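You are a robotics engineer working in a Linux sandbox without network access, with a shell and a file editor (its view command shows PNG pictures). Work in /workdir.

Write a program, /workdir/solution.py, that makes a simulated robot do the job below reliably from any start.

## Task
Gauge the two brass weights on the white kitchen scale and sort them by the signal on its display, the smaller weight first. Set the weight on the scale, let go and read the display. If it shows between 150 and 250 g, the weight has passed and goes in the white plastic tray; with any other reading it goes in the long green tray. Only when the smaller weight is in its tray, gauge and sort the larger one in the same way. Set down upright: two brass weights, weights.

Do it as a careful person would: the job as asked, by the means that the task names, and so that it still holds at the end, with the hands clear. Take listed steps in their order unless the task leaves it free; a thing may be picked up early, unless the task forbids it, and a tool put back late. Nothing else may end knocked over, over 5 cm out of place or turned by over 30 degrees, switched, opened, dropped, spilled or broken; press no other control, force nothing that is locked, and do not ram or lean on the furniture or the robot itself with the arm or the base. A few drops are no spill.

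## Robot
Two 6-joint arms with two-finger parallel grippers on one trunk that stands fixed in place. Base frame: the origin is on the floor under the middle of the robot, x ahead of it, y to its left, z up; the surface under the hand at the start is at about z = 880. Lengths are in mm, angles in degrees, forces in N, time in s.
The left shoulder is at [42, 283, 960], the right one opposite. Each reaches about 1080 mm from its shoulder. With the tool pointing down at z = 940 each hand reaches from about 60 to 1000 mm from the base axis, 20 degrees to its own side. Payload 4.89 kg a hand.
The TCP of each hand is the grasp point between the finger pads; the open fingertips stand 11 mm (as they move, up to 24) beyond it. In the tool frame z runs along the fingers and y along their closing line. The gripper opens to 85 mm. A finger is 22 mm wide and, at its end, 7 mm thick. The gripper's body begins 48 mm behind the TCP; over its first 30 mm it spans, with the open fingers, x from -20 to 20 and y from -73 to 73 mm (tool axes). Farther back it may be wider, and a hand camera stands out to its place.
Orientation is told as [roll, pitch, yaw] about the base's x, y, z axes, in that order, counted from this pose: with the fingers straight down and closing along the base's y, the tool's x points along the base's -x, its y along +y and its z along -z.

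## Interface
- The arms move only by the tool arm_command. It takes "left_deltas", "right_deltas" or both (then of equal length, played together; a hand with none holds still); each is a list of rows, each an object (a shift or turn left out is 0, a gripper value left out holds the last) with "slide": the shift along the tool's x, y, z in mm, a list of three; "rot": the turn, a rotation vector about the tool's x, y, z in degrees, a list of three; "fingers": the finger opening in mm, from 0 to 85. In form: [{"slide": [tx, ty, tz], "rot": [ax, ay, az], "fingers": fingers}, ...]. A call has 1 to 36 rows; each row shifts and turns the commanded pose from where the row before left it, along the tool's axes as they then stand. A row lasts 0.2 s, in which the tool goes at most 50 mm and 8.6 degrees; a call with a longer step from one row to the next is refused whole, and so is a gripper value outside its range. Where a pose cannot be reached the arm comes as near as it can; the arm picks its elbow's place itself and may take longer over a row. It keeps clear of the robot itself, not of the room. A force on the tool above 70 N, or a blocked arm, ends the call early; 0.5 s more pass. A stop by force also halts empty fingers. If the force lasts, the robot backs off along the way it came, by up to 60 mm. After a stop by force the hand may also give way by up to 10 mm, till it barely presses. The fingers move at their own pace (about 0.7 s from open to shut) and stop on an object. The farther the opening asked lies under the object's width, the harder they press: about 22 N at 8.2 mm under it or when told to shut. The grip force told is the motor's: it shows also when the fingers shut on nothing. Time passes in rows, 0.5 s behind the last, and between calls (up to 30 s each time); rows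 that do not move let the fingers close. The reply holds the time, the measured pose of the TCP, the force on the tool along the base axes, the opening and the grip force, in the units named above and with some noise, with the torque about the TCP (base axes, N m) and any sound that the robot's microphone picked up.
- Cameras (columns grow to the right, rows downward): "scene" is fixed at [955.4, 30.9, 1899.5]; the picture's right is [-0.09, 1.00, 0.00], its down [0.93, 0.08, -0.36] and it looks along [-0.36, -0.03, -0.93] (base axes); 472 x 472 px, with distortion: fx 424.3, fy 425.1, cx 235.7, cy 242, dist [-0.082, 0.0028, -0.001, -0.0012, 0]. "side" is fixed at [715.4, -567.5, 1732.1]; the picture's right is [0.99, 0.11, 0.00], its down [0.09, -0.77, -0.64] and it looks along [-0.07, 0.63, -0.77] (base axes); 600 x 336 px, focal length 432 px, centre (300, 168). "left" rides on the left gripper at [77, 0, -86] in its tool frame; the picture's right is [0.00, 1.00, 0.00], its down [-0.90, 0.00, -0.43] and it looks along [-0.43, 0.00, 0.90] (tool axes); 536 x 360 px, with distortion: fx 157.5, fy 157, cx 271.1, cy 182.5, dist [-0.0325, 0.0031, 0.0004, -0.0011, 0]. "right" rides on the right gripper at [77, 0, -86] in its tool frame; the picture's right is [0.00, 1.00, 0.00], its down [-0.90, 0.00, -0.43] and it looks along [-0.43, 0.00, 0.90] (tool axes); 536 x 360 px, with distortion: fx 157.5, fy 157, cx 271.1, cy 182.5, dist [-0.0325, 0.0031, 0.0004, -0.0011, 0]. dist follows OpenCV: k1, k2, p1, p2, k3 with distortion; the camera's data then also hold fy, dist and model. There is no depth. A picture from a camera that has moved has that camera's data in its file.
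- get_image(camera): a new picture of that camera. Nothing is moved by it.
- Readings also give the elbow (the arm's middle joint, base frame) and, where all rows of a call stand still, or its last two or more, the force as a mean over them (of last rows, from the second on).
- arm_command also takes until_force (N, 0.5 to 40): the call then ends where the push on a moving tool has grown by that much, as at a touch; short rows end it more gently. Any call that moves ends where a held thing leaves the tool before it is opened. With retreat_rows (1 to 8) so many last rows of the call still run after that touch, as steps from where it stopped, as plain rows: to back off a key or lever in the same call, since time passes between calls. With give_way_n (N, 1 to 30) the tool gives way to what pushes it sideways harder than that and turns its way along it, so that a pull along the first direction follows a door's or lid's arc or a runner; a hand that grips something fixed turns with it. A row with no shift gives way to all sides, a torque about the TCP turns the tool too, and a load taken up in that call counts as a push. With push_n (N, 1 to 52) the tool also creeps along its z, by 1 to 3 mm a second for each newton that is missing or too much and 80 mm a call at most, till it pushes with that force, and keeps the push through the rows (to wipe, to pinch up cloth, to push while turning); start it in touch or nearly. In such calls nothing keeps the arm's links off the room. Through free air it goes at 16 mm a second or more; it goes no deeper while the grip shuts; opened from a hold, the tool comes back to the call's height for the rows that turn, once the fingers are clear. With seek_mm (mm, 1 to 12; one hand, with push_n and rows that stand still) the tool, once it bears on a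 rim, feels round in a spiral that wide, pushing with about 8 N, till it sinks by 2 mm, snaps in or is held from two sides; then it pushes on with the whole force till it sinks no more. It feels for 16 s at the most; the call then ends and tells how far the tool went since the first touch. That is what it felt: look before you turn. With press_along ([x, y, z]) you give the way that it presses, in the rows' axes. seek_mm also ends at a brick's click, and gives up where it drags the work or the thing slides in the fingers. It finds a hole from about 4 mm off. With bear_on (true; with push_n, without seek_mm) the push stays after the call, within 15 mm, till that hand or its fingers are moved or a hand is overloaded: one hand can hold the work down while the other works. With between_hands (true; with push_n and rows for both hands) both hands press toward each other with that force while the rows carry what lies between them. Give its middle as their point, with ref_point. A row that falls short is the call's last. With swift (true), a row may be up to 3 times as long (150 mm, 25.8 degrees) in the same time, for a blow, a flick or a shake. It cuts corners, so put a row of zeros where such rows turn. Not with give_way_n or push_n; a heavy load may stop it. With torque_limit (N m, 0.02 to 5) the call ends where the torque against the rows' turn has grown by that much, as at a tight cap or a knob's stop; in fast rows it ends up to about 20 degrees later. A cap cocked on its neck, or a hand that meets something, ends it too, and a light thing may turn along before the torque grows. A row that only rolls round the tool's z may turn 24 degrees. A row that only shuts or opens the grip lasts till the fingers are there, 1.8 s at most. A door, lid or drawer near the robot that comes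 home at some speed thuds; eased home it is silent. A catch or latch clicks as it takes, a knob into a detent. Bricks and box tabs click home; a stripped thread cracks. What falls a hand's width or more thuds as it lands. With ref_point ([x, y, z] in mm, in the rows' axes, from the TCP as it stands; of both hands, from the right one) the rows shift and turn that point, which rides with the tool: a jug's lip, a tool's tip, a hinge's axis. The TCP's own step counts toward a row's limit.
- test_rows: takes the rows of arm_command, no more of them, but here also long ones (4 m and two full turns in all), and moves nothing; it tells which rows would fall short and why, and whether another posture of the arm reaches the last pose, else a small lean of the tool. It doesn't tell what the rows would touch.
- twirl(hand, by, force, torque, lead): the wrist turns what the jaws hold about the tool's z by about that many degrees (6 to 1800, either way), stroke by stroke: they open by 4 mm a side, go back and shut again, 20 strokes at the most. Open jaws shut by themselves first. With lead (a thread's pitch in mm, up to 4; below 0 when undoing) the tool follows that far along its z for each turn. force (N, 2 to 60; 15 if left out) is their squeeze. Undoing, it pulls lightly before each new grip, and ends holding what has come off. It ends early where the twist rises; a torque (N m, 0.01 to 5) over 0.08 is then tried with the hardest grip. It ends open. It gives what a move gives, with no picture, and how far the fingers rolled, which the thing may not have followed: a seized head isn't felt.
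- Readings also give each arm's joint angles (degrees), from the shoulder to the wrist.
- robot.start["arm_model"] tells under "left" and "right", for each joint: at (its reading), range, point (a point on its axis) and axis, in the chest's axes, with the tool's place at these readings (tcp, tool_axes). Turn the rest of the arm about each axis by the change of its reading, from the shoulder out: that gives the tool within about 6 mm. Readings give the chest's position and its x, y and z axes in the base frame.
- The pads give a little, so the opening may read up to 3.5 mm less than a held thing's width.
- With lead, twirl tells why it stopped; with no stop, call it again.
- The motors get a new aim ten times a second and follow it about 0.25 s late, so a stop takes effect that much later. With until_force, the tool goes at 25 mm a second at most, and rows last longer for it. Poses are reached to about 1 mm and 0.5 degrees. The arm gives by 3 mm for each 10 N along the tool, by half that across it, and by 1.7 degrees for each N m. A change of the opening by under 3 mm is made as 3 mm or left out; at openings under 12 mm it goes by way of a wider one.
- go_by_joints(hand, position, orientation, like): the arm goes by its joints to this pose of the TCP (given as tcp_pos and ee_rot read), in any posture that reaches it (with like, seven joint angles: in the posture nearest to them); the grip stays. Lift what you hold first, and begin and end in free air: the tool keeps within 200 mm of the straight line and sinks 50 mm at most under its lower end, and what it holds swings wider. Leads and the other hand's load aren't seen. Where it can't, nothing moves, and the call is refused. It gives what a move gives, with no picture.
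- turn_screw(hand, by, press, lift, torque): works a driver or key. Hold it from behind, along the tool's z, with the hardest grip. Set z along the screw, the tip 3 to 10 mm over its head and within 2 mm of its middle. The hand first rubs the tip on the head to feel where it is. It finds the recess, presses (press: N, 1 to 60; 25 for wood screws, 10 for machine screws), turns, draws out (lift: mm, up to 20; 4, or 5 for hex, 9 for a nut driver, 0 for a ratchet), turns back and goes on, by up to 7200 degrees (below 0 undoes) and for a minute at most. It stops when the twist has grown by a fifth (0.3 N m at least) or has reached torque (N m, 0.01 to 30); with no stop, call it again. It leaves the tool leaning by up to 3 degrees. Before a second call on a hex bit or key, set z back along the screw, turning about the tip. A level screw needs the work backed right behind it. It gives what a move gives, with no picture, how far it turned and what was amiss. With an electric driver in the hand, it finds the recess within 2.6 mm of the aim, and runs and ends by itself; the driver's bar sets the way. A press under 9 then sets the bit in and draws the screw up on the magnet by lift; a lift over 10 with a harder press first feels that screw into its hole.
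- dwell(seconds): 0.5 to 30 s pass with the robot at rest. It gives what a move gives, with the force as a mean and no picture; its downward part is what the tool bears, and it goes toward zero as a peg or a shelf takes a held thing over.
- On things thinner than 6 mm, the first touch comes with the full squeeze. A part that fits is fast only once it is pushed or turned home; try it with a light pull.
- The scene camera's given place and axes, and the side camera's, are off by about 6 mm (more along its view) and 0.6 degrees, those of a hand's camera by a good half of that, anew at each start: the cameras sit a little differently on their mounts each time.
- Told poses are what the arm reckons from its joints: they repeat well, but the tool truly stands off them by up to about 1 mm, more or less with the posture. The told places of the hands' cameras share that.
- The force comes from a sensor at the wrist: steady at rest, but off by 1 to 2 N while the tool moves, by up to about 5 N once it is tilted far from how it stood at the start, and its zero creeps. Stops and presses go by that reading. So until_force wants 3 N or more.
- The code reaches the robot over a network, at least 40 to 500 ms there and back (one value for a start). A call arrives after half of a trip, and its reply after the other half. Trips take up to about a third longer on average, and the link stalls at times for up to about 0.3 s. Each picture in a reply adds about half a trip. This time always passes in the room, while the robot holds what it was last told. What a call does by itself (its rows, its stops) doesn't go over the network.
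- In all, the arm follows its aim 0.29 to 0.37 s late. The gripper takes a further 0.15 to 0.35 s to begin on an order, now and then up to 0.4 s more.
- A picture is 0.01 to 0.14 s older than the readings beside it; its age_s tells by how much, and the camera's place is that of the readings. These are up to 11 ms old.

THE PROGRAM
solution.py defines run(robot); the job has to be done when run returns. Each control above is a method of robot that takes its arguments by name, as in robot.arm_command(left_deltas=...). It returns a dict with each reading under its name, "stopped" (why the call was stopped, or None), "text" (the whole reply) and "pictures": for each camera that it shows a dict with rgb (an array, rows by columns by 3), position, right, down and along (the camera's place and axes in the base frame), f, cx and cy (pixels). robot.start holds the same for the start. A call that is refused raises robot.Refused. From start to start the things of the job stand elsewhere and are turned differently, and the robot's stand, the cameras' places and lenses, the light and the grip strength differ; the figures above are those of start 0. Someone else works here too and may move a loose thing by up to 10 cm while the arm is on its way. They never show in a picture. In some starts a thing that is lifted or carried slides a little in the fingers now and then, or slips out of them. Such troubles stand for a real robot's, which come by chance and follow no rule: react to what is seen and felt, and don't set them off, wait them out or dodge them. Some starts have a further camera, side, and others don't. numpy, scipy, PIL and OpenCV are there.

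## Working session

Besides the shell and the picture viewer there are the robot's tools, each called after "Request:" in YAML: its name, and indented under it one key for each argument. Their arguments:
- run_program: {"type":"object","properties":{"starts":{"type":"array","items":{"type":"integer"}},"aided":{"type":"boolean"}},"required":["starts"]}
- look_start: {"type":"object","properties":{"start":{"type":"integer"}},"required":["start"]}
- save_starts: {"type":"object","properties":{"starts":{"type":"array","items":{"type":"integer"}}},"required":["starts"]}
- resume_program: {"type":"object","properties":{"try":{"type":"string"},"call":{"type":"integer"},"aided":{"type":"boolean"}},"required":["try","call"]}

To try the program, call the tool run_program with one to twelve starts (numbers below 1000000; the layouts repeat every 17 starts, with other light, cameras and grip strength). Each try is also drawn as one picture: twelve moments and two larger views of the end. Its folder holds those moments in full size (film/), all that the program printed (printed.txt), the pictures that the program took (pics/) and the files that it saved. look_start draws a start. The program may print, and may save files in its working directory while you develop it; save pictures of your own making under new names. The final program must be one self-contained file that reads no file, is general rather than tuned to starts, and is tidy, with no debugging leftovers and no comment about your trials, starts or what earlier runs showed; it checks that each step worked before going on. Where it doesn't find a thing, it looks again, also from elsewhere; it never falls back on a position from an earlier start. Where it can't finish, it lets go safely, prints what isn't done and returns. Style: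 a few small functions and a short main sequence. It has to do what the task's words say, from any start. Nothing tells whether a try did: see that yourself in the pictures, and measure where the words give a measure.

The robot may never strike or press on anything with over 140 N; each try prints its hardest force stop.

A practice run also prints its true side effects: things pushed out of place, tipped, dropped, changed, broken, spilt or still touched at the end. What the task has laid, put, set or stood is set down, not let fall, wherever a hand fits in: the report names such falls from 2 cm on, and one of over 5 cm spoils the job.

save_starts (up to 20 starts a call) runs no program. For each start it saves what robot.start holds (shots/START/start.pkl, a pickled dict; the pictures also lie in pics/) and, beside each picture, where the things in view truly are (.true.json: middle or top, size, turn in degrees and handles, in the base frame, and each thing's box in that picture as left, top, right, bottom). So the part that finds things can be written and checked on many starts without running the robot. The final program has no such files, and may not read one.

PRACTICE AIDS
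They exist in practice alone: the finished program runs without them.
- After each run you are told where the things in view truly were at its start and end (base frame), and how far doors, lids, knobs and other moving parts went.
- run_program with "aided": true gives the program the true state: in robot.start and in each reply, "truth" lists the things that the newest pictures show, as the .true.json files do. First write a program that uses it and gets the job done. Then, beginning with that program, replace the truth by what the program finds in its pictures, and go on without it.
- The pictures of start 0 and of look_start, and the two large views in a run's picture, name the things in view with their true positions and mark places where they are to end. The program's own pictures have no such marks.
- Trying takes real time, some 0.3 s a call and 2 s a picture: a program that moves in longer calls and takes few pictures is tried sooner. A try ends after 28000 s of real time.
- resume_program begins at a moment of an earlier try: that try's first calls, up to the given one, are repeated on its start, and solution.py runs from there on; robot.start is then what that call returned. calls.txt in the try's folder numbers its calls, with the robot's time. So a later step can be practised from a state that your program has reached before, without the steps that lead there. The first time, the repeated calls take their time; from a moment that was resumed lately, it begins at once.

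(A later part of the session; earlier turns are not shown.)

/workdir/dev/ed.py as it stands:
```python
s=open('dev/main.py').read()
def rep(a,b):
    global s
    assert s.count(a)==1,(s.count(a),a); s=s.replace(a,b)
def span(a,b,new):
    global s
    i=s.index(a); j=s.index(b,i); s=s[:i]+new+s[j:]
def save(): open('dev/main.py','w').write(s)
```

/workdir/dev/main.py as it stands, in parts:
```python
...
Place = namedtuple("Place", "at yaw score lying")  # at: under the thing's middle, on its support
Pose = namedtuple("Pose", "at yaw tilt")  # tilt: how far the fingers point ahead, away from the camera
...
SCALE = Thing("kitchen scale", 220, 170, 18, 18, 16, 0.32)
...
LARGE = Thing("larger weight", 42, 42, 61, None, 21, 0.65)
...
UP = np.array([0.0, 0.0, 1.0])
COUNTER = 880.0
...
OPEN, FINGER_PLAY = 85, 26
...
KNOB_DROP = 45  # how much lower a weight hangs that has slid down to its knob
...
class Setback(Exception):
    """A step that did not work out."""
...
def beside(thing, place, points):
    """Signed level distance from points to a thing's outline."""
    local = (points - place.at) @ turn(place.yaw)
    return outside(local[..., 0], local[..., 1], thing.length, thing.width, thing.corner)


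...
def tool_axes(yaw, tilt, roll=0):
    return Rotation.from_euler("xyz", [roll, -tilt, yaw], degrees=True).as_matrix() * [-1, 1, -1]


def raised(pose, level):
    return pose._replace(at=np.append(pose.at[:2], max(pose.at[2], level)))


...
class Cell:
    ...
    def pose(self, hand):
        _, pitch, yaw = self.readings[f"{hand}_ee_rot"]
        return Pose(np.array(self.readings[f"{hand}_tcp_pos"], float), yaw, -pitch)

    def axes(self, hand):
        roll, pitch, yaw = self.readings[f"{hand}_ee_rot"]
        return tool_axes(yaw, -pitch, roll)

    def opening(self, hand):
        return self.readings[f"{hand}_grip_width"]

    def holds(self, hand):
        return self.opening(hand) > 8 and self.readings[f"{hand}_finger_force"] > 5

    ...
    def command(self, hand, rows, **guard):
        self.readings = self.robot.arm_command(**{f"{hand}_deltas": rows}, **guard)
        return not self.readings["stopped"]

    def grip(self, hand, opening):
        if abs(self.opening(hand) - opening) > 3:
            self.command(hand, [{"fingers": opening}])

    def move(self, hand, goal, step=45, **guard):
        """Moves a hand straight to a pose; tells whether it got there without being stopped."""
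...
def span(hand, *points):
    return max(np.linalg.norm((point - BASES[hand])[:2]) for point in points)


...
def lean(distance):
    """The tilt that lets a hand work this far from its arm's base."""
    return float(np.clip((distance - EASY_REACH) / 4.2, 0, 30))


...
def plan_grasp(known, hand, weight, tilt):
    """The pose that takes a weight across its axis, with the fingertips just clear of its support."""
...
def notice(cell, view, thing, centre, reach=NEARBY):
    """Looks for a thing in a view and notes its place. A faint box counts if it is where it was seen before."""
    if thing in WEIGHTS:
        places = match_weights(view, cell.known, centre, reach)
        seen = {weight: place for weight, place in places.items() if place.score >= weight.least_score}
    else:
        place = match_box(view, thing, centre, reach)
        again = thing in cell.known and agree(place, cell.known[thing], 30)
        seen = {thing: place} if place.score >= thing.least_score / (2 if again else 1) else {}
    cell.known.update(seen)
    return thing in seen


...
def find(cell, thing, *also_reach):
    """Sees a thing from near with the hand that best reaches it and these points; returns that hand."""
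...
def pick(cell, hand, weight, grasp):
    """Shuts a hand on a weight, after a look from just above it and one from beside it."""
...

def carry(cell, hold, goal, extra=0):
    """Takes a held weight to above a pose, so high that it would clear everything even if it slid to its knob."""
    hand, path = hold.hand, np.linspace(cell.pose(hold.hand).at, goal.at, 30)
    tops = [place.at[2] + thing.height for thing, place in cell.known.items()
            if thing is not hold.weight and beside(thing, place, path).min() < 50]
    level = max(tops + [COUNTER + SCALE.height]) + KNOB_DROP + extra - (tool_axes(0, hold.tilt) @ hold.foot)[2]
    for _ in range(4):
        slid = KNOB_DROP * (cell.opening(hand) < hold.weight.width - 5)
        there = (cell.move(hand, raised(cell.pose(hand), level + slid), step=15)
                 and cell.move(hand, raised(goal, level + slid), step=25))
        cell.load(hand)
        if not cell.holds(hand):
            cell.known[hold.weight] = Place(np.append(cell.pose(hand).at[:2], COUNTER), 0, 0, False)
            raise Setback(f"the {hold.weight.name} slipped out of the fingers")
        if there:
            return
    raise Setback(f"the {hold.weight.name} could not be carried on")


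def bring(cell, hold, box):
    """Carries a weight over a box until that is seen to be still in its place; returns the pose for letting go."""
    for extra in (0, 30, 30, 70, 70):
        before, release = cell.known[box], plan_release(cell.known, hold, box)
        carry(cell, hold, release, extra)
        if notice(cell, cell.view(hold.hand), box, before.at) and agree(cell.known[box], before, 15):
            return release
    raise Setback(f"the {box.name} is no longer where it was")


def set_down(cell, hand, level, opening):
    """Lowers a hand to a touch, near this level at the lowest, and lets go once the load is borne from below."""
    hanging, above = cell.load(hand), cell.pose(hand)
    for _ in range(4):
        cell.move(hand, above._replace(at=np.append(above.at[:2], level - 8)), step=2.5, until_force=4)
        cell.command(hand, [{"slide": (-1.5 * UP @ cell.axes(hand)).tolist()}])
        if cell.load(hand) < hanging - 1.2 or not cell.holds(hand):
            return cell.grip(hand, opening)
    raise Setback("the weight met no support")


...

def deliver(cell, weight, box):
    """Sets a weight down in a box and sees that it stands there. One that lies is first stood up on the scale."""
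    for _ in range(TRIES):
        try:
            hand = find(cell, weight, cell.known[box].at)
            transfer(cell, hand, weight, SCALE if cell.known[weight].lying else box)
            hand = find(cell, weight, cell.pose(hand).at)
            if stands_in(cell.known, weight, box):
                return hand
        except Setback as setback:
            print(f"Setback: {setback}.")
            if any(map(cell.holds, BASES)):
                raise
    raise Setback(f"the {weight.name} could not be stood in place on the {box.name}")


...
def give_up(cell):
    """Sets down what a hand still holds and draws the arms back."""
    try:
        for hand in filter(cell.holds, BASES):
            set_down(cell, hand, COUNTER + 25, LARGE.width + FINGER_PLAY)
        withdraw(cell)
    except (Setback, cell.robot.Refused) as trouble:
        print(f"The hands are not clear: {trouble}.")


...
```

View /workdir/runs/011_start2/film.png

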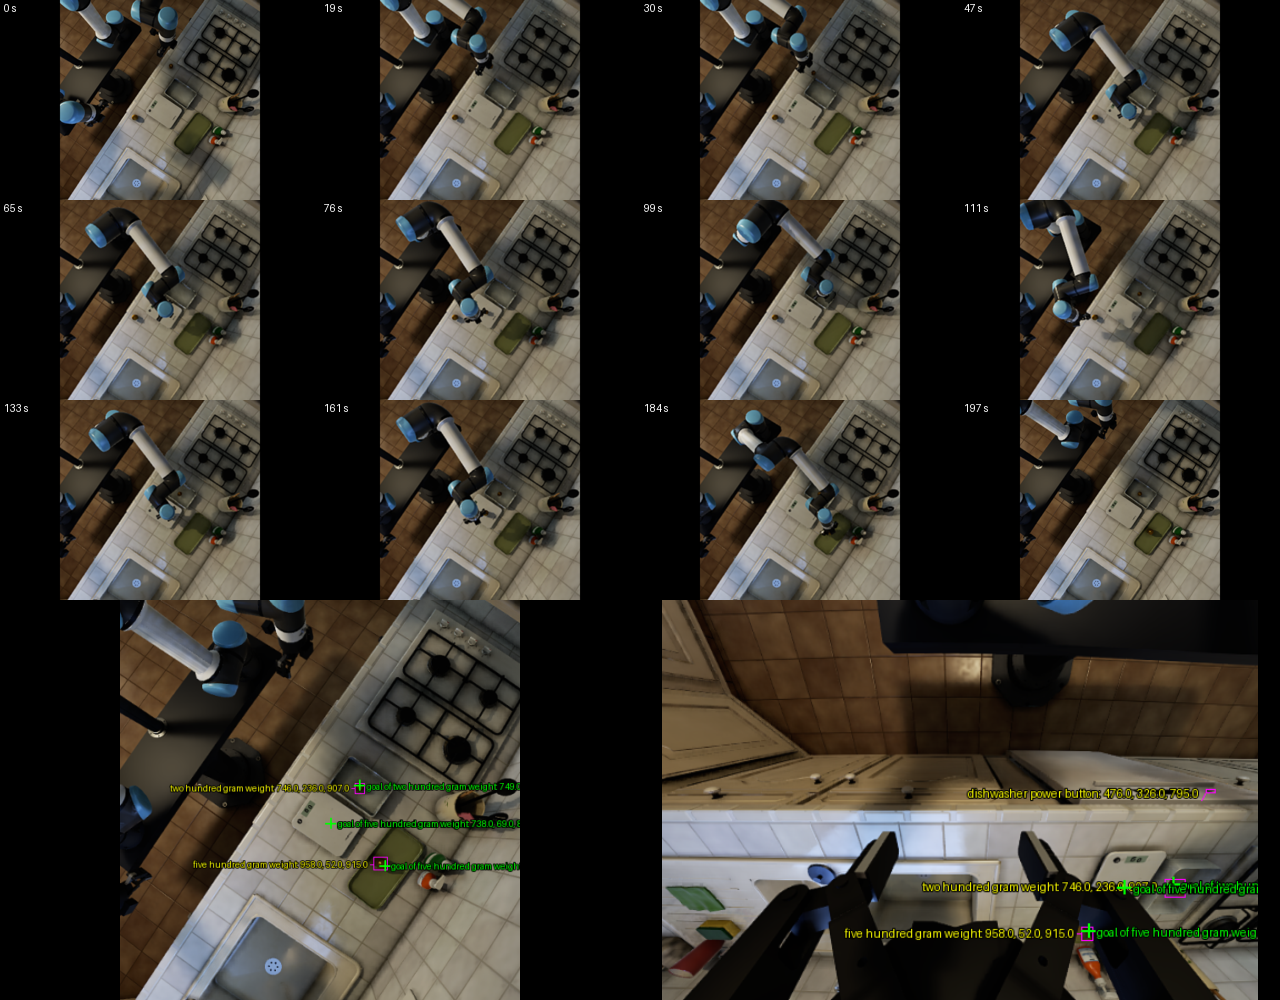

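```bash
cd /workdir; sed 's/the force on the tool changed by.*/TOUCH/' runs/011_start2/trace.txt | cut -c1-150 | sed -n '18,175p'
```

```text
15 pic 3 left find
15   see box green tray [980.0, 50.0, 880.0] 85.0 0.43  err [-6.0, -1.0, 0.0] -1.0
19 arm left 10 [577.9, 296.0, 1046.7] [-0.2, -12.4, -6.1] F [0.7, -1.2, -0.1] w 85.1 0.2 
20 arm left 1 [576.7, 295.8, 1050.1] [0.3, -12.0, -6.2] F [-0.1, -1.0, -0.5] w 85.1 0.1 
20 pic 4 left find
20   see box white tray [702.0, 378.0, 880.0] 177.5 0.03  err [-46.0, 134.0, 0.0] -0.5
20   see weight larger weight [468.0, 503.0, 880.0] 0 0.59  err [-105.0, 589.0, 0.0] False
20   see weight smaller weight [580.0, 374.0, 880.0] 0 0.94  err [2.0, -1.0, 0.0] False
22 arm left 1 [576.8, 295.7, 1050.0] [0.3, -12.0, -6.2] F [0.1, -1.3, -0.6] w 57.1 0.2 
23 arm left 2 [580.3, 374.0, 1009.9] [-0.4, 0.1, -5.0] F [-0.1, -0.6, 0.2] w 57.1 0.1 
24 arm left 2 [580.1, 374.0, 960.2] [0.0, -0.2, -5.0] F [0.0, 0.0, 0.4] w 57.1 0.1 
24 pic 5 left drift
24   see drift smaller weight [604.0, 350.0, 880.0] 0 0.47  err [-17.0, 7.0, 0.0] False
25 arm left 2 [579.6, 374.0, 1010.2] [0.0, -0.3, -5.0] F [-0.4, 0.0, -0.2] w 57.1 0.2 
27 arm left 1 [579.7, 373.9, 1010.0] [0.0, -0.3, -5.0] F [-0.2, -0.2, -0.2] w 85.1 0.0 
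28 arm left 2 [574.7, 304.3, 1049.4] [0.2, -11.7, -5.0] F [0.3, -0.7, -0.6] w 85.1 0.1 
28 pic 6 left find
28   see weight larger weight [466.0, 536.0, 880.0] 0 0.59  err [-107.0, 622.0, 0.0] False
28   see weight smaller weight [624.0, 342.0, 880.0] 0 0.94  err [3.0, -1.0, 0.0] False
30 arm left 1 [574.6, 304.1, 1049.6] [0.1, -11.7, -5.0] F [0.2, -0.3, -0.6] w 57.1 0.0 
31 arm left 2 [623.9, 342.0, 1009.9] [0.0, -0.1, -8.0] F [-0.2, -0.4, 0.4] w 57.1 0.0 
32 arm left 2 [623.8, 342.2, 960.1] [0.0, 0.0, -8.0] F [-0.2, -0.2, 0.2] w 57.1 0.1 
32 pic 7 left drift
32   see drift smaller weight [623.0, 343.0, 880.0] 0 0.94  err [2.0, 0.0, 0.0] False
35 arm left 11 [623.1, 343.7, 909.8] [0.0, 0.0, -8.0] F [0.0, -1.2, 0.7] w 57.1 0.2 
35 pic 8 left drift
35   see drift smaller weight [622.0, 343.0, 880.0] 0 0.95  err [1.0, 0.0, 0.0] False
37 arm left 1 [623.0, 343.8, 909.8] [-0.1, 0.0, -7.9] F [-0.2, -0.5, 0.1] w 30.4 35.1 
38 arm left 6 [623.1, 343.6, 995.3] [0.0, -0.1, -7.9] F [0.2, -0.4, -2.5] w 30.4 34.4 
42 arm left 12 [740.8, 70.4, 992.6] [0.2, 0.4, -26.9] F [0.1, -0.1, -2.3] w 30.4 34.6 
42 arm left 1 [741.8, 71.0, 994.7] [-0.1, -0.1, -27.4] F [0.4, 0.1, -1.7] w 30.4 34.0 
44 dwell [(-1.6, 30.4), (-0.3, 85.1)]
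44 pic 9 left bring
44   see box kitchen scale [722.0, 70.0, 880.0] 0.0 0.60  err [2.0, 1.0, 0.0] 0.0
46 arm left 1 [740.3, 71.2, 973.1] [-0.1, -0.1, -27.4] F [-0.2, -0.3, -1.5] w 30.4 34.9 
47 dwell [(-1.6, 30.4), (0.0, 85.1)]
49 dwell [(-1.6, 30.4), (0.2, 85.1)]
54 arm left 22 [740.6, 70.8, 927.8] [-0.1, -0.1, -27.4] F [-0.3, -0.2, -1.3] w 30.4 34.6 stopped in row 21 (left hand): TOUCH
54 arm left 1 [740.7, 70.8, 927.8] [-0.1, -0.1, -27.4] F [-0.1, -0.1, 1.8] w 30.4 34.6 
56 dwell [(2.6, 30.4), (0.0, 85.1)]
58 arm left 1 [740.5, 70.8, 927.8] [-0.1, -0.1, -27.4] F [-0.1, -0.5, 0.8] w 57.8 0.1 
59 arm left 2 [740.7, 70.3, 1008.7] [0.4, -0.3, -27.4] F [0.2, -0.5, 0.4] w 57.8 0.1 
61 arm left 1 [740.7, 70.2, 1008.7] [0.4, -0.3, -27.4] F [0.3, -0.5, 0.3] w 85.1 0.1 
62 arm left 2 [708.6, 8.2, 1049.5] [-0.3, -11.6, -26.9] F [0.3, -0.5, 0.0] w 85.1 0.1 
62 pic 10 left find
62   see box kitchen scale [722.0, 68.0, 880.0] 0.0 0.61  err [2.0, -2.0, 0.0] 0.0
62   see weight smaller weight [740.0, 69.0, 898.0] 0 0.93  err [2.0, -2.0, 0.0] False
64 arm left 5 [722.4, 67.3, 1010.6] [-0.1, -0.2, 0.0] F [-0.1, -0.7, 0.4] w 85.1 0.0 
65 arm left 1 [723.0, 67.2, 987.7] [0.3, 0.0, 0.0] F [0.8, 0.1, 0.4] w 85.1 0.0 
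65 pic 11 left gauge
65   see box kitchen scale [722.0, 70.0, 880.0] 0.0 0.56  err [2.0, 1.0, 0.0] 0.0
65   see weight larger weight [578.0, -80.0, 880.0] 0 0.74  err [4.0, 6.0, 0.0] False
65   see weight smaller weight [740.0, 70.0, 898.0] 0 0.93  err [0.0, -0.0, 0.0] False
65   read 200
68 arm left 1 [723.3, 67.6, 1010.3] [-0.1, -0.3, 0.0] F [0.1, 0.0, 0.2] w 85.1 0.1 
69 arm left 1 [706.6, 70.1, 1009.9] [-0.1, 0.2, 0.0] F [0.0, -0.6, 0.1] w 85.1 0.1 
70 arm left 1 [708.4, 69.6, 988.1] [0.0, 0.2, 0.0] F [0.0, 0.1, 0.4] w 85.1 0.1 
70 pic 12 left gauge
70   see box kitchen scale [722.0, 70.0, 880.0] 0.0 0.56  err [2.0, 1.0, 0.0] 0.0
70   see weight larger weight [576.0, -81.0, 880.0] 0 0.93  err [2.0, 5.0, 0.0] False
70   see weight smaller weight [738.0, 71.0, 898.0] 0 0.94  err [-0.0, 0.0, 0.0] False
70   read 200
72 arm left 1 [708.1, 69.7, 1009.7] [-0.1, 0.2, 0.0] F [-0.2, 0.0, 0.5] w 85.1 0.1 
74 arm left 5 [705.8, 9.0, 1049.8] [0.3, -12.1, -27.2] F [0.2, -1.0, -0.8] w 85.1 0.1 
74 pic 13 left find
74   see box kitchen scale [722.0, 70.0, 880.0] 0.0 0.61  err [2.0, 1.0, 0.0] 0.0
74   see box white tray [748.0, 238.0, 880.0] 177.5 0.26  err [-2.0, -6.0, 0.0] -0.5
74   see weight smaller weight [740.0, 70.0, 898.0] 0 0.93  err [2.0, -1.0, 0.0] False
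76 arm left 1 [705.7, 9.0, 1049.8] [0.3, -12.1, -27.2] F [0.2, -0.9, -0.6] w 57.1 0.0 
77 arm left 2 [740.5, 69.9, 1010.7] [-0.4, 0.0, -27.2] F [-0.4, -0.1, 0.8] w 57.1 0.1 
78 arm left 1 [741.1, 70.4, 977.4] [0.4, 0.1, -27.1] F [0.3, 0.3, 0.7] w 57.1 0.0 
78 pic 14 left drift
78   see drift smaller weight [740.0, 71.0, 898.0] 0 0.91  err [0.0, 0.0, 0.0] False
81 arm left 10 [738.9, 70.9, 927.5] [-0.2, -0.1, -27.6] F [-0.3, -0.5, -0.1] w 57.1 0.1 
81 pic 15 left drift
81   see drift smaller weight [738.0, 72.0, 898.0] 0 0.90  err [-0.0, 1.0, 0.0] False
83 arm left 1 [739.0, 70.9, 927.4] [-0.3, -0.1, -27.6] F [-0.5, -0.4, -0.2] w 30.4 34.8 
84 arm left 5 [739.2, 70.9, 994.2] [0.1, -0.3, -27.6] F [0.0, -0.3, -2.3] w 30.4 35.1 
87 arm left 7 [746.2, 237.2, 994.7] [0.1, 0.3, -14.9] F [-0.1, -0.8, -1.7] w 30.4 35.3 
88 dwell [(-1.9, 30.4), (-0.5, 85.1)]
88 pic 16 left bring
88   see box white tray [750.0, 240.0, 880.0] 175.0 0.29  err [1.0, -3.0, 0.0] -3.0
90 dwell [(-2.0, 30.4), (-0.5, 85.1)]
92 dwell [(-1.9, 30.4), (-0.5, 85.1)]
99 arm left 36 [746.5, 236.8, 913.3] [0.1, 0.3, -14.9] F [0.4, -0.5, -1.5] w 30.4 34.8 stopped in row 35 (left hand): TOUCH
100 arm left 1 [746.5, 236.9, 913.3] [0.1, 0.2, -14.9] F [0.1, -0.1, 2.2] w 30.4 34.4 
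102 dwell [(2.6, 30.4), (-0.6, 85.1)]
104 arm left 1 [746.4, 236.8, 913.3] [0.1, 0.3, -14.9] F [0.3, -0.3, 0.2] w 57.8 0.0 
105 arm left 3 [746.1, 236.9, 1008.7] [0.1, 0.3, -14.8] F [0.1, 0.0, 0.4] w 57.8 0.1 
106 arm left 1 [746.1, 236.9, 1008.8] [0.1, 0.3, -14.9] F [-0.2, 0.0, 0.6] w 85.1 0.1 
107 arm left 2 [729.7, 170.7, 1049.4] [0.0, -12.1, -14.8] F [0.5, -0.7, 0.3] w 85.1 0.1 
107 pic 17 left find
107   see box kitchen scale [722.0, 72.0, 880.0] 0.0 0.54  err [2.0, 4.0, 0.0] 0.0
107   see box white tray [750.0, 240.0, 880.0] 177.5 0.34  err [1.0, -3.0, 0.0] -0.5
107   see weight smaller weight [748.0, 236.0, 884.0] 0 0.93  err [2.0, -0.0, 0.0] False
111 arm left 9 [527.1, -132.7, 1051.5] [0.1, -12.0, -43.7] F [0.7, -0.1, -0.3] w 85.1 0.1 
112 arm left 1 [526.8, -130.9, 1049.9] [0.0, -12.1, -44.3] F [-0.1, -0.7, 0.2] w 85.1 0.1 
112 pic 18 left find
112   see box kitchen scale [720.0, 65.0, 880.0] 0.0 0.58  err [0.0, -4.0, 0.0] 0.0
112   see weight larger weight [574.0, -87.0, 880.0] 0 0.87  err [0.0, -1.0, 0.0] False
115 arm left 1 [526.7, -130.8, 1049.8] [0.1, -12.1, -44.8] F [-0.1, -0.2, -0.3] w 68.3 0.1 
116 arm left 2 [573.2, -87.0, 1009.9] [-0.2, 0.0, -44.3] F [0.2, -0.2, 0.9] w 68.3 0.1 
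117 arm left 1 [573.4, -87.2, 975.0] [-0.1, 0.0, -44.9] F [0.3, -0.6, 0.3] w 68.3 0.1 
117 pic 19 left drift
117   see drift larger weight [572.0, -85.0, 880.0] 0 0.86  err [-0.0, 1.0, 0.0] False
118 arm left 1 [573.1, -84.5, 976.3] [-0.1, 0.0, -44.3] F [-0.4, -0.6, 0.0] w 68.3 0.1 
122 arm left 14 [571.8, -85.7, 909.7] [-0.1, 0.0, -44.8] F [0.2, -0.3, 0.7] w 68.3 0.1 
122 pic 20 left drift
122   see drift larger weight [570.0, -83.0, 880.0] 0 0.77  err [-2.0, 3.0, 0.0] False
124 arm left 1 [572.0, -85.5, 909.8] [0.0, -0.1, -44.8] F [1.8, 0.0, 1.9] w 41.2 34.8 
126 arm left 5 [572.1, -85.5, 972.7] [-0.1, 0.0, -44.8] F [0.4, 0.1, -4.8] w 41.2 34.7 
128 arm left 9 [736.8, 64.9, 972.9] [0.3, 0.1, -27.7] F [0.4, -0.2, -4.9] w 41.2 34.8 
130 dwell [(-4.9, 41.2), (-0.2, 85.1)]
130 pic 21 left bring
130   see box kitchen scale [722.0, 70.0, 880.0] 0.0 0.59  err [2.0, 1.0, 0.0] 0.0
132 dwell [(-5.1, 41.2), (-0.2, 85.1)]
133 dwell [(-5.0, 41.2), (-0.1, 85.1)]
138 arm left 22 [737.2, 64.2, 932.6] [0.2, 0.1, -27.7] F [0.5, 0.0, -1.8] w 41.2 34.5 stopped in row 20 (left hand): TOUCH
139 arm left 1 [737.2, 64.2, 932.5] [0.1, 0.1, -27.7] F [0.1, 0.2, 0.1] w 41.2 34.6 
140 dwell [(0.4, 41.2), (-0.2, 85.1)]
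143 arm left 1 [737.2, 64.2, 932.6] [0.2, 0.0, -27.7] F [0.4, 0.0, 0.8] w 68.6 0.0 
144 arm left 2 [737.2, 64.7, 1008.2] [-0.5, -0.2, -27.7] F [0.1, -0.2, -0.1] w 68.6 0.1 
145 arm left 1 [737.1, 64.7, 1008.5] [-0.5, -0.2, -27.7] F [0.1, -0.3, 0.2] w 85.1 0.1 
146 arm left 2 [705.9, 3.1, 1049.7] [0.2, -11.7, -27.4] F [0.2, -1.2, -0.3] w 85.1 0.0 
146 pic 22 left find
146   see box kitchen scale [722.0, 70.0, 880.0] 0.0 0.62  err [2.0, 1.0, 0.0] 0.0
146   see weight larger weight [739.0, 62.0, 898.0] 0 0.95  err [1.0, -1.0, 0.0] False
149 arm left 5 [722.8, 70.4, 1009.9] [0.2, -0.1, -0.2] F [0.2, 0.0, 0.6] w 85.1 0.0 
150 arm left 1 [722.3, 69.2, 988.1] [-0.4, 0.0, -0.2] F [0.5, 0.0, -0.1] w 85.1 0.0 
150 pic 23 left gauge
150   see box kitchen scale [722.0, 70.0, 880.0] 0.0 0.57  err [2.0, 1.0, 0.0] 0.0
150   see weight smaller weight [746.0, 232.0, 884.0] 0 0.90  err [0.0, -4.0, 0.0] False
150   see weight larger weight [738.0, 64.0, 898.0] 0 0.95  err [-0.0, 1.0, 0.0] False
150   read 500
152 arm left 1 [722.5, 69.3, 1010.2] [0.2, -0.1, -0.2] F [0.3, -0.1, -0.2] w 85.1 0.0 
153 arm left 1 [707.7, 69.9, 1010.1] [-0.1, 0.2, 0.3] F [0.5, -0.2, -0.4] w 85.1 0.1 
154 arm left 1 [707.1, 69.7, 987.4] [0.2, -0.1, -0.2] F [0.3, 0.0, 0.3] w 85.1 0.0 
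154 pic 24 left gauge
154   see box kitchen scale [722.0, 70.0, 880.0] 0.0 0.56  err [2.0, 1.0, 0.0] 0.0
154   see weight smaller weight [746.0, 232.0, 884.0] 0 0.91  err [0.0, -4.0, 0.0] False
154   see weight larger weight [738.0, 63.0, 898.0] 0 0.95  err [-0.0, 0.0, 0.0] False
154   read 500
157 arm left 1 [707.3, 69.8, 1010.3] [-0.2, -0.4, -0.2] F [0.5, -0.1, -0.3] w 85.1 0.1 
158 arm left 5 [704.8, 1.1, 1050.3] [-0.3, -11.7, -27.6] F [0.1, -0.2, -0.1] w 85.1 0.1 
158 pic 25 left find
158   see box kitchen scale [722.0, 70.0, 880.0] 0.0 0.62  err [2.0, 1.0, 0.0] 0.0
158   see weight larger weight [740.0, 62.0, 898.0] 0 0.95  err [2.0, -1.0, 0.0] False
161 arm left 1 [704.8, 1.3, 1050.2] [-0.3, -11.7, -27.6] F [0.3, -0.2, 0.0] w 68.3 0.1 
162 arm left 3 [735.9, 64.0, 1010.2] [0.1, -30.1, -27.7] F [0.8, -1.6, 0.5] w 68.3 0.1 
163 arm left 1 [736.6, 63.7, 993.9] [0.2, -30.1, -27.8] F [0.8, -1.9, 0.1] w 68.3 0.0 
163 pic 26 left drift
163   see drift larger weight [740.0, 63.0, 898.0] 0 0.94  err [2.0, 0.0, 0.0] False
167 arm left 13 [737.1, 65.0, 929.1] [-0.2, -29.9, -28.0] F [0.8, -2.0, 0.3] w 68.3 0.0 
167 pic 27 left drift
167   see drift larger weight [740.0, 63.0, 898.0] 0 0.81  err [2.0, 0.0, 0.0] False
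169 arm left 1 [737.0, 64.8, 929.1] [-0.2, -29.9, -28.0] F [-0.6, -1.8, 0.2] w 41.2 34.5 
170 arm left 3 [736.6, 64.8, 973.5] [-0.2, -29.8, -27.9] F [0.9, -1.4, -4.6] w 41.2 34.1 
173 arm left 9 [957.1, 53.1, 975.1] [0.1, -30.0, -22.5] F [0.4, -1.7, -4.6] w 41.2 34.9 
```

```bash
cd /workdir; python - <<'EOF'
import sys; sys.path.insert(0,'dev')
from ed import *
rep('''        seen = {weight: place for weight, place in places.items() if place.score >= weight.least_score}
''','''        seen = {weight: place for weight, place in places.items()
                if place.score >= weight.least_score + (0 if weight is thing else 0.15)}
''')
span("def carry(","def bring(",'''def check_hold(cell, hold):
    """Rests for a moment to feel that the weight is still in the hand; tells the load on the hand."""
    load = cell.load(hold.hand)
    if not cell.holds(hold.hand):
        cell.known[hold.weight] = Place(np.append(cell.pose(hold.hand).at[:2], COUNTER), 0, 0, False)
        raise Setback(f"the {hold.weight.name} slipped out of the fingers")
    return load


def carry(cell, hold, goal, extra=0):
    """Takes a held weight to above a pose, so high that it would clear everything even if it slid to its knob."""
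    hand, path = hold.hand, np.linspace(cell.pose(hold.hand).at, goal.at, 30)
    tops = [place.at[2] + thing.height for thing, place in cell.known.items()
            if thing is not hold.weight and beside(thing, place, path).min() < 50]
    level = max(tops + [COUNTER + SCALE.height]) + KNOB_DROP + extra - (tool_axes(0, hold.tilt) @ hold.foot)[2]
    for _ in range(4):
        slid = KNOB_DROP * (cell.opening(hand) < hold.weight.width - 5)
        if (cell.move(hand, raised(cell.pose(hand), level + slid), step=15)
                and cell.move(hand, raised(goal, level + slid), step=25) and cell.holds(hand)):
            return
        check_hold(cell, hold)
    raise Setback(f"the {hold.weight.name} could not be carried on")


''')
span("def set_down(","def deliver(",'''def lower(cell, hand, goal):
    """Lowers a hand until it touches, a little past this pose at the most, and presses lightly."""
    cell.move(hand, goal._replace(at=goal.at - 8 * UP), step=2.5, until_force=4)
    cell.command(hand, [{"slide": (-1.5 * UP @ cell.axes(hand)).tolist()}])


def set_down(cell, hold, release):
    """Lets go of a weight once it is borne from below."""
    hanging = check_hold(cell, hold)
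    for _ in range(4):
        lower(cell, hold.hand, release)
        if check_hold(cell, hold) < hanging - 1.2:
            cell.grip(hold.hand, hold.weight.width + FINGER_PLAY)
            cell.known[hold.weight] = Place(release.at + tool_axes(release.yaw, release.tilt) @ hold.foot, 0, 0, False)
            return
    raise Setback(f"the {hold.weight.name} met no support")


def transfer(cell, hand, weight, box):
    """Moves a weight to a box. If it cannot be set down there, it is put back and the box is looked for."""
    origin = cell.known[weight].at
    grasp = plan_grasp(cell.known, hand, weight, lean(span(hand, origin, cell.known[box].at)))
    hold = pick(cell, hand, weight, grasp)
    try:
        set_down(cell, hold, bring(cell, hold, box))
    except Setback:
        if cell.holds(hand):
            back = Pose(origin - tool_axes(grasp.yaw, hold.tilt) @ hold.foot, grasp.yaw, hold.tilt)
            carry(cell, hold, back)
            set_down(cell, hold, back)
            find(cell, box)
        raise


''')
rep('''            set_down(cell, hand, COUNTER + 25, LARGE.width + FINGER_PLAY)
''','''            here = cell.pose(hand)
            lower(cell, hand, here._replace(at=np.append(here.at[:2], COUNTER + 30)))
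            cell.grip(hand, LARGE.width + FINGER_PLAY)
''')
save()
EOF
cat dev/main.py dev/wrap.py > solution.py; python -c "import solution"
cat > dev/sumr.py <<'EOF'
import sys,re,glob
for d in sorted(glob.glob(f'runs/{sys.argv[1]}*'),key=lambda d:int(d.split('start')[1])):
    try: L=open(d+'/trace.txt').read().split('\n')
    except FileNotFoundError: continue
    print('==',d,len(L),'lines'); tag=''
    for i,l in enumerate(L):
        if ' pic ' in l: tag=l.split(' pic ')[1]
        m=re.search(r'see (\w+) (\w+) \w+ \[.*?\] \S+ (\S+) (LYING)? ?err (\[.*?\]) (\S+)',l)
        if m:
            e=eval(m[5]); n=(e[0]**2+e[1]**2)**.5; sc=float(m[3]); lim=30 if 'scene' in tag else 9 if m[1]=='box' else 6
            thr={'kitchen':.16,'white':.11,'green':.1}.get(m[2],.55 if m[1]=='drift' else .65)
            if m[4] or (sc>=thr and (n>lim or abs(e[2])>3)) or (m[1]=='drift' and sc<.7) or (m[1]=='box' and 'bring' in tag and sc<2*thr): print('  ',tag,'|',l[:130])
        elif 'stopped' in l and 'changed by as much' not in l or 'short' in l or 'read None' in l: print('  ',l[:230])
EOF
```

```text
(no output)
```

Request:
run_program:
  starts: [1,3,4,5,6,7,8,9]
  aided: true

```text
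start 1: the program ran to its end; ended at 228 s after 120 calls; force stops 0; side effects: none; picture: runs/012_start1/film.png
truly, at the start (base frame, mm): two hundred gram weight middle [579.0, 167.0, 903.0], turned 14.0 degrees; kitchen scale pan top [688.0, -146.0, 898.0], turned -90.0 degrees; tablet tub top [754.0, 234.0, 884.0], turned 35.0 degrees; five hundred gram weight middle [558.0, -280.0, 911.0], turned -6.0 degrees; sponge dish top [925.0, -106.0, 884.0], turned -90.0 degrees; kitchen scale tare button middle [584.0, -201.0, 899.0], slid to -0.0 (shut 0.0, open 2.0); tablet tub middle [754.0, 234.0, 900.0], turned 35.0 degrees; kitchen scale middle [670.0, -146.0, 889.0], turned -90.0 degrees
truly, at the end (base frame, mm): two hundred gram weight middle [748.0, 232.0, 907.0], turned 16.0 degrees; kitchen scale pan top [688.0, -146.0, 898.0], turned -90.0 degrees; tablet tub top [754.0, 234.0, 884.0], turned 35.0 degrees; five hundred gram weight middle [928.0, -105.0, 915.0], turned -13.0 degrees; sponge dish top [925.0, -106.0, 884.0], turned -90.0 degrees; dishwasher power button middle [426.0, 276.0, 795.0], slid to -0.0 (shut 0.0, open 3.0); kitchen scale tare button middle [584.0, -201.0, 899.0], slid to -0.0 (shut 0.0, open 2.0)
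truly, parts that move: kitchen scale tare button slides from 0 (shut) to 2 (open) mm: -0 at the start, -0 to -0 on the way, -0 at the end; soap dispenser pump slides from 0 (shut) to 13 (open) mm: -0 at the start, -0 to -0 on the way, -0 at the end; dishwasher start button slides from 0 (shut) to 3 (open) mm: -0 at the start, -0 to -0 on the way, -0 at the end; dishwasher power button slides from 0 (shut) to 3 (open) mm: -0 at the start, -0 to -0 on the way, -0 at the end
The smaller weight read 200 g and stands in the white tray.
The larger weight read 500 g and stands in the green tray.

start 3: the program ran to its end; ended at 207 s after 115 calls; force stops 0; side effects: none; picture: runs/012_start3/film.png
truly, at the start (base frame, mm): two hundred gram weight middle [556.0, 309.0, 903.0], turned 48.0 degrees; kitchen scale pan top [671.0, 20.0, 898.0], turned -90.0 degrees; tablet tub top [675.0, 255.0, 884.0], turned 95.0 degrees; five hundred gram weight middle [552.0, -124.0, 911.0], turned -155.0 degrees; sponge dish top [908.0, 60.0, 884.0], turned -90.0 degrees; kitchen scale tare button middle [567.0, -35.0, 899.0], slid to -0.0 (shut 0.0, open 2.0); tablet tub middle [675.0, 255.0, 900.0], turned 95.0 degrees; kitchen scale middle [653.0, 20.0, 889.0], turned -90.0 degrees
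truly, at the end (base frame, mm): two hundred gram weight middle [668.0, 249.0, 907.0], turned 46.0 degrees; kitchen scale pan top [671.0, 20.0, 898.0], turned -90.0 degrees; tablet tub top [675.0, 255.0, 884.0], turned 95.0 degrees; five hundred gram weight middle [912.0, 62.0, 915.0], turned -130.0 degrees; sponge dish top [908.0, 60.0, 884.0], turned -90.0 degrees; dishwasher power button middle [476.0, 326.0, 795.0], slid to -0.0 (shut 0.0, open 3.0); tablet tub middle [675.0, 255.0, 900.0], turned 95.0 degrees
truly, parts that move: kitchen scale tare button slides from 0 (shut) to 2 (open) mm: -0 at the start, -0 to -0 on the way, -0 at the end; soap dispenser pump slides from 0 (shut) to 13 (open) mm: -0 at the start, -0 to -0 on the way, -0 at the end; dishwasher power button slides from 0 (shut) to 3 (open) mm: -0 at the start, -0 to -0 on the way, -0 at the end; dishwasher start button slides from 0 (shut) to 3 (open) mm: -0 at the start, -0 to -0 on the way, -0 at the end; dishwasher door turns from 0 (shut) to 89 (open) degrees: -0 at the start, -0 to -0 on the way, -0 at the end
The smaller weight read 200 g and stands in the white tray.
The larger weight read 500 g and stands in the green tray.

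start 4: the program ran to its end; ended at 200 s after 116 calls; force stops 0; side effects: none; picture: runs/012_start4/film.png
truly, at the start (base frame, mm): two hundred gram weight middle [539.0, -53.0, 903.0], turned -74.0 degrees; kitchen scale pan top [638.0, -223.0, 898.0], turned -90.0 degrees; tablet tub top [569.0, 140.0, 884.0], turned 76.0 degrees; five hundred gram weight middle [520.0, -423.0, 911.0], turned -90.0 degrees; sponge dish top [875.0, -183.0, 884.0], turned -90.0 degrees; kitchen scale tare button middle [534.0, -278.0, 899.0], slid to -0.0 (shut 0.0, open 2.0); kitchen scale middle [620.0, -223.0, 889.0], turned -90.0 degrees; tablet tub middle [569.0, 140.0, 900.0], turned 76.0 degrees; sponge dish middle [875.0, -183.0, 887.0], turned -90.0 degrees
truly, at the end (base frame, mm): two hundred gram weight middle [563.0, 136.0, 907.0], turned -64.0 degrees; kitchen scale pan top [638.0, -223.0, 898.0], turned -90.0 degrees; tablet tub top [569.0, 140.0, 884.0], turned 76.0 degrees; five hundred gram weight middle [868.0, -188.0, 915.0], turned -74.0 degrees; sponge dish top [875.0, -183.0, 884.0], turned -90.0 degrees; kitchen scale tare button middle [534.0, -278.0, 899.0], slid to -0.0 (shut 0.0, open 2.0); dishwasher power button middle [376.0, 276.0, 795.0], slid to -0.0 (shut 0.0, open 3.0); kitchen scale middle [620.0, -223.0, 889.0], turned -90.0 degrees; tablet tub middle [569.0, 140.0, 900.0], turned 76.0 degrees
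truly, parts that move: kitchen scale tare button slides from 0 (shut) to 2 (open) mm: -0 at the start, -0 to -0 on the way, -0 at the end; soap dispenser pump slides from 0 (shut) to 13 (open) mm: -0 at the start, -0 to -0 on the way, -0 at the end; dishwasher start button slides from 0 (shut) to 3 (open) mm: -0 at the start, -0 to -0 on the way, -0 at the end; dishwasher power button slides from 0 (shut) to 3 (open) mm: -0 at the start, -0 to -0 on the way, -0 at the end
The smaller weight read 200 g and stands in the white tray.
The larger weight read 500 g and stands in the green tray.

start 5: the program ran to its end; ended at 221 s after 127 calls; force stops 0; side effects: none; picture: runs/012_start5/film.png
truly, at the start (base frame, mm): two hundred gram weight middle [470.0, 198.0, 903.0], turned 116.0 degrees; kitchen scale pan top [623.0, -30.0, 898.0], turned -90.0 degrees; tablet tub top [653.0, 241.0, 884.0], turned -82.0 degrees; five hundred gram weight middle [480.0, -309.0, 911.0], turned 103.0 degrees; sponge dish top [908.0, -190.0, 884.0], turned 158.0 degrees; tablet tub middle [653.0, 241.0, 900.0], turned -82.0 degrees; kitchen scale tare button middle [519.0, -85.0, 899.0], slid to -0.0 (shut 0.0, open 2.0); kitchen scale middle [605.0, -30.0, 889.0], turned -90.0 degrees; tasting spoon middle [920.0, 273.0, 1027.0], turned 160.0 degrees; pastry spatula middle [945.0, 223.0, 1022.0], turned -110.0 degrees
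truly, at the end (base frame, mm): two hundred gram weight middle [649.0, 235.0, 907.0], turned 127.0 degrees; kitchen scale pan top [623.0, -30.0, 898.0], turned -90.0 degrees; tablet tub top [653.0, 241.0, 884.0], turned -82.0 degrees; five hundred gram weight middle [905.0, -183.0, 915.0], turned 20.0 degrees; sponge dish top [908.0, -190.0, 884.0], turned 158.0 degrees; dishwasher power button middle [426.0, 276.0, 795.0], slid to -0.0 (shut 0.0, open 3.0); tablet tub middle [653.0, 241.0, 900.0], turned -82.0 degrees; kitchen scale tare button middle [519.0, -85.0, 899.0], slid to -0.0 (shut 0.0, open 2.0)
truly, parts that move: kitchen scale tare button slides from 0 (shut) to 2 (open) mm: -0 at the start, -0 to -0 on the way, -0 at the end; soap dispenser pump slides from 0 (shut) to 13 (open) mm: -0 at the start, -0 to -0 on the way, -0 at the end; dishwasher power button slides from 0 (shut) to 3 (open) mm: -0 at the start, -0 to -0 on the way, -0 at the end; dishwasher start button slides from 0 (shut) to 3 (open) mm: -0 at the start, -0 to -0 on the way, -0 at the end; dishwasher door turns from 0 (shut) to 89 (open) degrees: -0 at the start, -0 to -0 on the way, -0 at the end
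The smaller weight read 200 g and stands in the white tray.
Setback: the larger weight is no longer where it was.
The larger weight read 500 g and stands in the green tray.

start 6: the program ran to its end; ended at 233 s after 127 calls; force stops 0; side effects: none; picture: runs/012_start6/film.png
truly, at the start (base frame, mm): two hundred gram weight middle [568.0, 107.0, 903.0], turned -173.0 degrees; kitchen scale pan top [688.0, -145.0, 898.0], turned -90.0 degrees; tablet tub top [586.0, 256.0, 884.0], turned -72.0 degrees; five hundred gram weight middle [567.0, -275.0, 911.0], turned 125.0 degrees; sponge dish top [927.0, -115.0, 884.0], turned 83.0 degrees; kitchen scale tare button middle [584.0, -200.0, 899.0], slid to -0.0 (shut 0.0, open 2.0); kitchen scale middle [670.0, -145.0, 889.0], turned -90.0 degrees; tablet tub middle [586.0, 256.0, 900.0], turned -72.0 degrees; dishwasher power button middle [426.0, 276.0, 795.0], slid to -0.0 (shut 0.0, open 3.0)
truly, at the end (base frame, mm): two hundred gram weight middle [587.0, 250.0, 907.0], turned 159.0 degrees; kitchen scale pan top [688.0, -145.0, 898.0], turned -90.0 degrees; tablet tub top [586.0, 256.0, 884.0], turned -72.0 degrees; five hundred gram weight middle [923.0, -114.0, 915.0], turned 98.0 degrees; sponge dish top [927.0, -115.0, 884.0], turned 83.0 degrees; tablet tub middle [586.0, 256.0, 900.0], turned -72.0 degrees; dishwasher power button middle [426.0, 276.0, 795.0], slid to -0.0 (shut 0.0, open 3.0); kitchen scale tare button middle [584.0, -200.0, 899.0], slid to -0.0 (shut 0.0, open 2.0)
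truly, parts that move: kitchen scale tare button slides from 0 (shut) to 2 (open) mm: -0 at the start, -0 to -0 on the way, -0 at the end; dishwasher power button slides from 0 (shut) to 3 (open) mm: -0 at the start, -0 to -0 on the way, -0 at the end; soap dispenser pump slides from 0 (shut) to 13 (open) mm: -0 at the start, -0 to -0 on the way, -0 at the end; dishwasher door turns from 0 (shut) to 89 (open) degrees: -0 at the start, -0 to -0 on the way, -0 at the end; dishwasher start button slides from 0 (shut) to 3 (open) mm: -0 at the start, -0 to -0 on the way, -0 at the end
The smaller weight read 200 g and stands in the white tray.
The larger weight read 500 g and stands in the green tray.

start 7: the program ran to its end; ended at 231 s after 123 calls; force stops 0; side effects: none; picture: runs/012_start7/film.png
truly, at the start (base frame, mm): two hundred gram weight middle [607.0, -57.0, 903.0], turned -177.0 degrees; kitchen scale pan top [688.0, -175.0, 898.0], turned -90.0 degrees; tablet tub top [705.0, 276.0, 884.0], turned -180.0 degrees; five hundred gram weight middle [568.0, -305.0, 911.0], turned 53.0 degrees; sponge dish top [936.0, -191.0, 884.0], turned 94.0 degrees; kitchen scale tare button middle [584.0, -230.0, 899.0], slid to -0.0 (shut 0.0, open 2.0); kitchen scale middle [670.0, -175.0, 889.0], turned -90.0 degrees; tablet tub middle [705.0, 276.0, 900.0], turned -180.0 degrees
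truly, at the end (base frame, mm): two hundred gram weight middle [705.0, 271.0, 907.0], turned 146.0 degrees; kitchen scale pan top [688.0, -175.0, 898.0], turned -90.0 degrees; tablet tub top [705.0, 276.0, 884.0], turned -179.0 degrees; five hundred gram weight middle [942.0, -192.0, 915.0], turned 24.0 degrees; sponge dish top [936.0, -191.0, 884.0], turned 94.0 degrees; kitchen scale tare button middle [584.0, -230.0, 899.0], slid to -0.0 (shut 0.0, open 2.0); dishwasher power button middle [426.0, 276.0, 795.0], slid to -0.0 (shut 0.0, open 3.0); tablet tub middle [705.0, 276.0, 900.0], turned -179.0 degrees; kitchen scale middle [670.0, -175.0, 889.0], turned -90.0 degrees
truly, parts that move: kitchen scale tare button slides from 0 (shut) to 2 (open) mm: -0 at the start, -0 to -0 on the way, -0 at the end; soap dispenser pump slides from 0 (shut) to 13 (open) mm: -0 at the start, -0 to -0 on the way, -0 at the end; dishwasher power button slides from 0 (shut) to 3 (open) mm: -0 at the start, -0 to -0 on the way, -0 at the end
The smaller weight read 200 g and stands in the white tray.
The larger weight read 500 g and stands in the green tray.

start 8: the program ran to its end; ended at 242 s after 122 calls; force stops 0; side effects: none; picture: runs/012_start8/film.png
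truly, at the start (base frame, mm): two hundred gram weight middle [565.0, 72.0, 903.0], turned -136.0 degrees; kitchen scale pan top [738.0, -86.0, 898.0], turned -90.0 degrees; tablet tub top [710.0, 246.0, 884.0], turned 51.0 degrees; five hundred gram weight middle [581.0, -264.0, 911.0], turned 75.0 degrees; sponge dish top [980.0, -84.0, 884.0], turned -98.0 degrees; kitchen scale tare button middle [634.0, -141.0, 899.0], slid to -0.0 (shut 0.0, open 2.0); tablet tub middle [710.0, 246.0, 900.0], turned 51.0 degrees; kitchen scale middle [720.0, -86.0, 889.0], turned -90.0 degrees
truly, at the end (base frame, mm): two hundred gram weight middle [711.0, 241.0, 907.0], turned -133.0 degrees; kitchen scale pan top [738.0, -86.0, 898.0], turned -90.0 degrees; tablet tub top [710.0, 246.0, 884.0], turned 51.0 degrees; five hundred gram weight middle [979.0, -109.0, 915.0], turned 81.0 degrees; sponge dish top [980.0, -84.0, 884.0], turned -98.0 degrees; dishwasher power button middle [476.0, 276.0, 795.0], slid to -0.0 (shut 0.0, open 3.0); kitchen scale tare button middle [634.0, -141.0, 899.0], slid to -0.0 (shut 0.0, open 2.0); tablet tub middle [710.0, 246.0, 900.0], turned 51.0 degrees
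truly, parts that move: kitchen scale tare button slides from 0 (shut) to 2 (open) mm: -0 at the start, -0 to -0 on the way, -0 at the end; soap dispenser pump slides from 0 (shut) to 13 (open) mm: -0 at the start, -0 to -0 on the way, -0 at the end; dishwasher start button slides from 0 (shut) to 3 (open) mm: -0 at the start, -0 to -0 on the way, -0 at the end; dishwasher door turns from 0 (shut) to 89 (open) degrees: -0 at the start, -0 to -0 on the way, -0 at the end; dishwasher power button slides from 0 (shut) to 3 (open) mm: -0 at the start, -0 to -0 on the way, -0 at the end
The smaller weight read 200 g and stands in the white tray.
The larger weight read 500 g and stands in the green tray.

start 9: the program ran to its end; ended at 210 s after 123 calls; force stops 0; side effects: none; picture: runs/012_start9/film.png
truly, at the start (base frame, mm): two hundred gram weight middle [484.0, 48.0, 903.0], turned -138.0 degrees; kitchen scale pan top [653.0, -30.0, 898.0], turned -90.0 degrees; tablet tub top [660.0, 170.0, 884.0], turned -169.0 degrees; five hundred gram weight middle [492.0, -260.0, 911.0], turned 2.0 degrees; sponge dish top [890.0, 10.0, 884.0], turned -90.0 degrees; tablet tub middle [660.0, 170.0, 900.0], turned -169.0 degrees; kitchen scale tare button middle [549.0, -85.0, 899.0], slid to -0.0 (shut 0.0, open 2.0); kitchen scale middle [635.0, -30.0, 889.0], turned -90.0 degrees; dishwasher power button middle [426.0, 276.0, 795.0], slid to -0.0 (shut 0.0, open 3.0); tasting spoon middle [950.0, 273.0, 1027.0], turned 160.0 degrees
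truly, at the end (base frame, mm): two hundred gram weight middle [658.0, 167.0, 907.0], turned -107.0 degrees; kitchen scale pan top [653.0, -30.0, 898.0], turned -90.0 degrees; tablet tub top [660.0, 170.0, 884.0], turned -169.0 degrees; five hundred gram weight middle [895.0, 11.0, 915.0], turned 27.0 degrees; sponge dish top [890.0, 10.0, 884.0], turned -90.0 degrees; dishwasher power button middle [426.0, 276.0, 795.0], slid to -0.0 (shut 0.0, open 3.0); kitchen scale tare button middle [549.0, -85.0, 899.0], slid to -0.0 (shut 0.0, open 2.0); tablet tub middle [660.0, 170.0, 900.0], turned -169.0 degrees
truly, parts that move: kitchen scale tare button slides from 0 (shut) to 2 (open) mm: -0 at the start, -0 to -0 on the way, -0 at the end; dishwasher power button slides from 0 (shut) to 3 (open) mm: -0 at the start, -0 to -0 on the way, -0 at the end; soap dispenser pump slides from 0 (shut) to 13 (open) mm: -0 at the start, -0 to -0 on the way, -0 at the end; dishwasher start button slides from 0 (shut) to 3 (open) mm: -0 at the start, -0 to -0 on the way, -0 at the end; dishwasher door turns from 0 (shut) to 89 (open) degrees: -0 at the start, -0 to -0 on the way, -0 at the end
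The smaller weight read 200 g and stands in the white tray.
The larger weight read 500 g and stands in the green tray.
```

```bash
cd /workdir; python dev/sumr.py 012
```

```text
== runs/012_start1 182 lines
== runs/012_start3 179 lines
   4 left find | 26   see box white tray [668.0, 250.0, 880.0] 92.5 0.28  err [-8.0, -5.0, 0.0] -2.5
   4 left find | 26   see weight larger weight [435.0, 369.0, 880.0] 85 0.52 LYING err [-117.0, 493.0, 0.0] False
   22 left gauge | 162   see weight smaller weight [490.0, 167.0, 880.0] -95 0.44 LYING err [-178.0, -82.0, -4.0] False
== runs/012_start4 177 lines
   20 right find | 149   see weight smaller weight [789.0, -242.0, 880.0] -85 0.18 LYING err [226.0, -378.0, -4.0] False
   27 right find | 194   see weight smaller weight [906.0, -320.0, 884.0] -165 0.29 LYING err [344.0, -456.0, 0.0] False
== runs/012_start5 186 lines
   17 right drift | 131   see drift larger weight [503.0, -332.0, 880.0] 0 0.36  err [-21.0, 20.0, 0.0] False
   18 right find | 135   see weight larger weight [518.0, -348.0, 880.0] 0 0.80  err [-6.0, 4.0, 0.0] False
== runs/012_start6 191 lines
   28 scene overview | 217   see weight larger weight [913.0, -98.0, 884.0] 135 0.73 LYING err [-10.0, 16.0, 0.0] False
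   28 scene overview | 217   see weight larger weight [913.0, -98.0, 884.0] 135 0.73 LYING err [-10.0, 16.0, 0.0] False
== runs/012_start7 185 lines
   16 right find | 135   see weight smaller weight [654.0, -413.0, 880.0] -125 0.20 LYING err [-51.0, -684.0, -4.0] False
== runs/012_start8 182 lines
   4 right find | 40   see weight larger weight [439.0, 35.0, 880.0] -75 0.52 LYING err [-142.0, 299.0, 0.0] False
   9 right gauge | 80   see weight larger weight [586.0, -247.0, 880.0] 85 0.69 LYING err [5.0, 17.0, 0.0] False
   10 right gauge | 86   see weight larger weight [584.0, -250.0, 880.0] 75 0.76 LYING err [3.0, 14.0, 0.0] False
== runs/012_start9 184 lines
   23 left find | 170   see weight smaller weight [809.0, 120.0, 880.0] -115 0.32 LYING err [151.0, -47.0, -4.0] False
   27 left find | 205   see weight smaller weight [858.0, 129.0, 884.0] -175 0.46 LYING err [200.0, -38.0, 0.0] False
```

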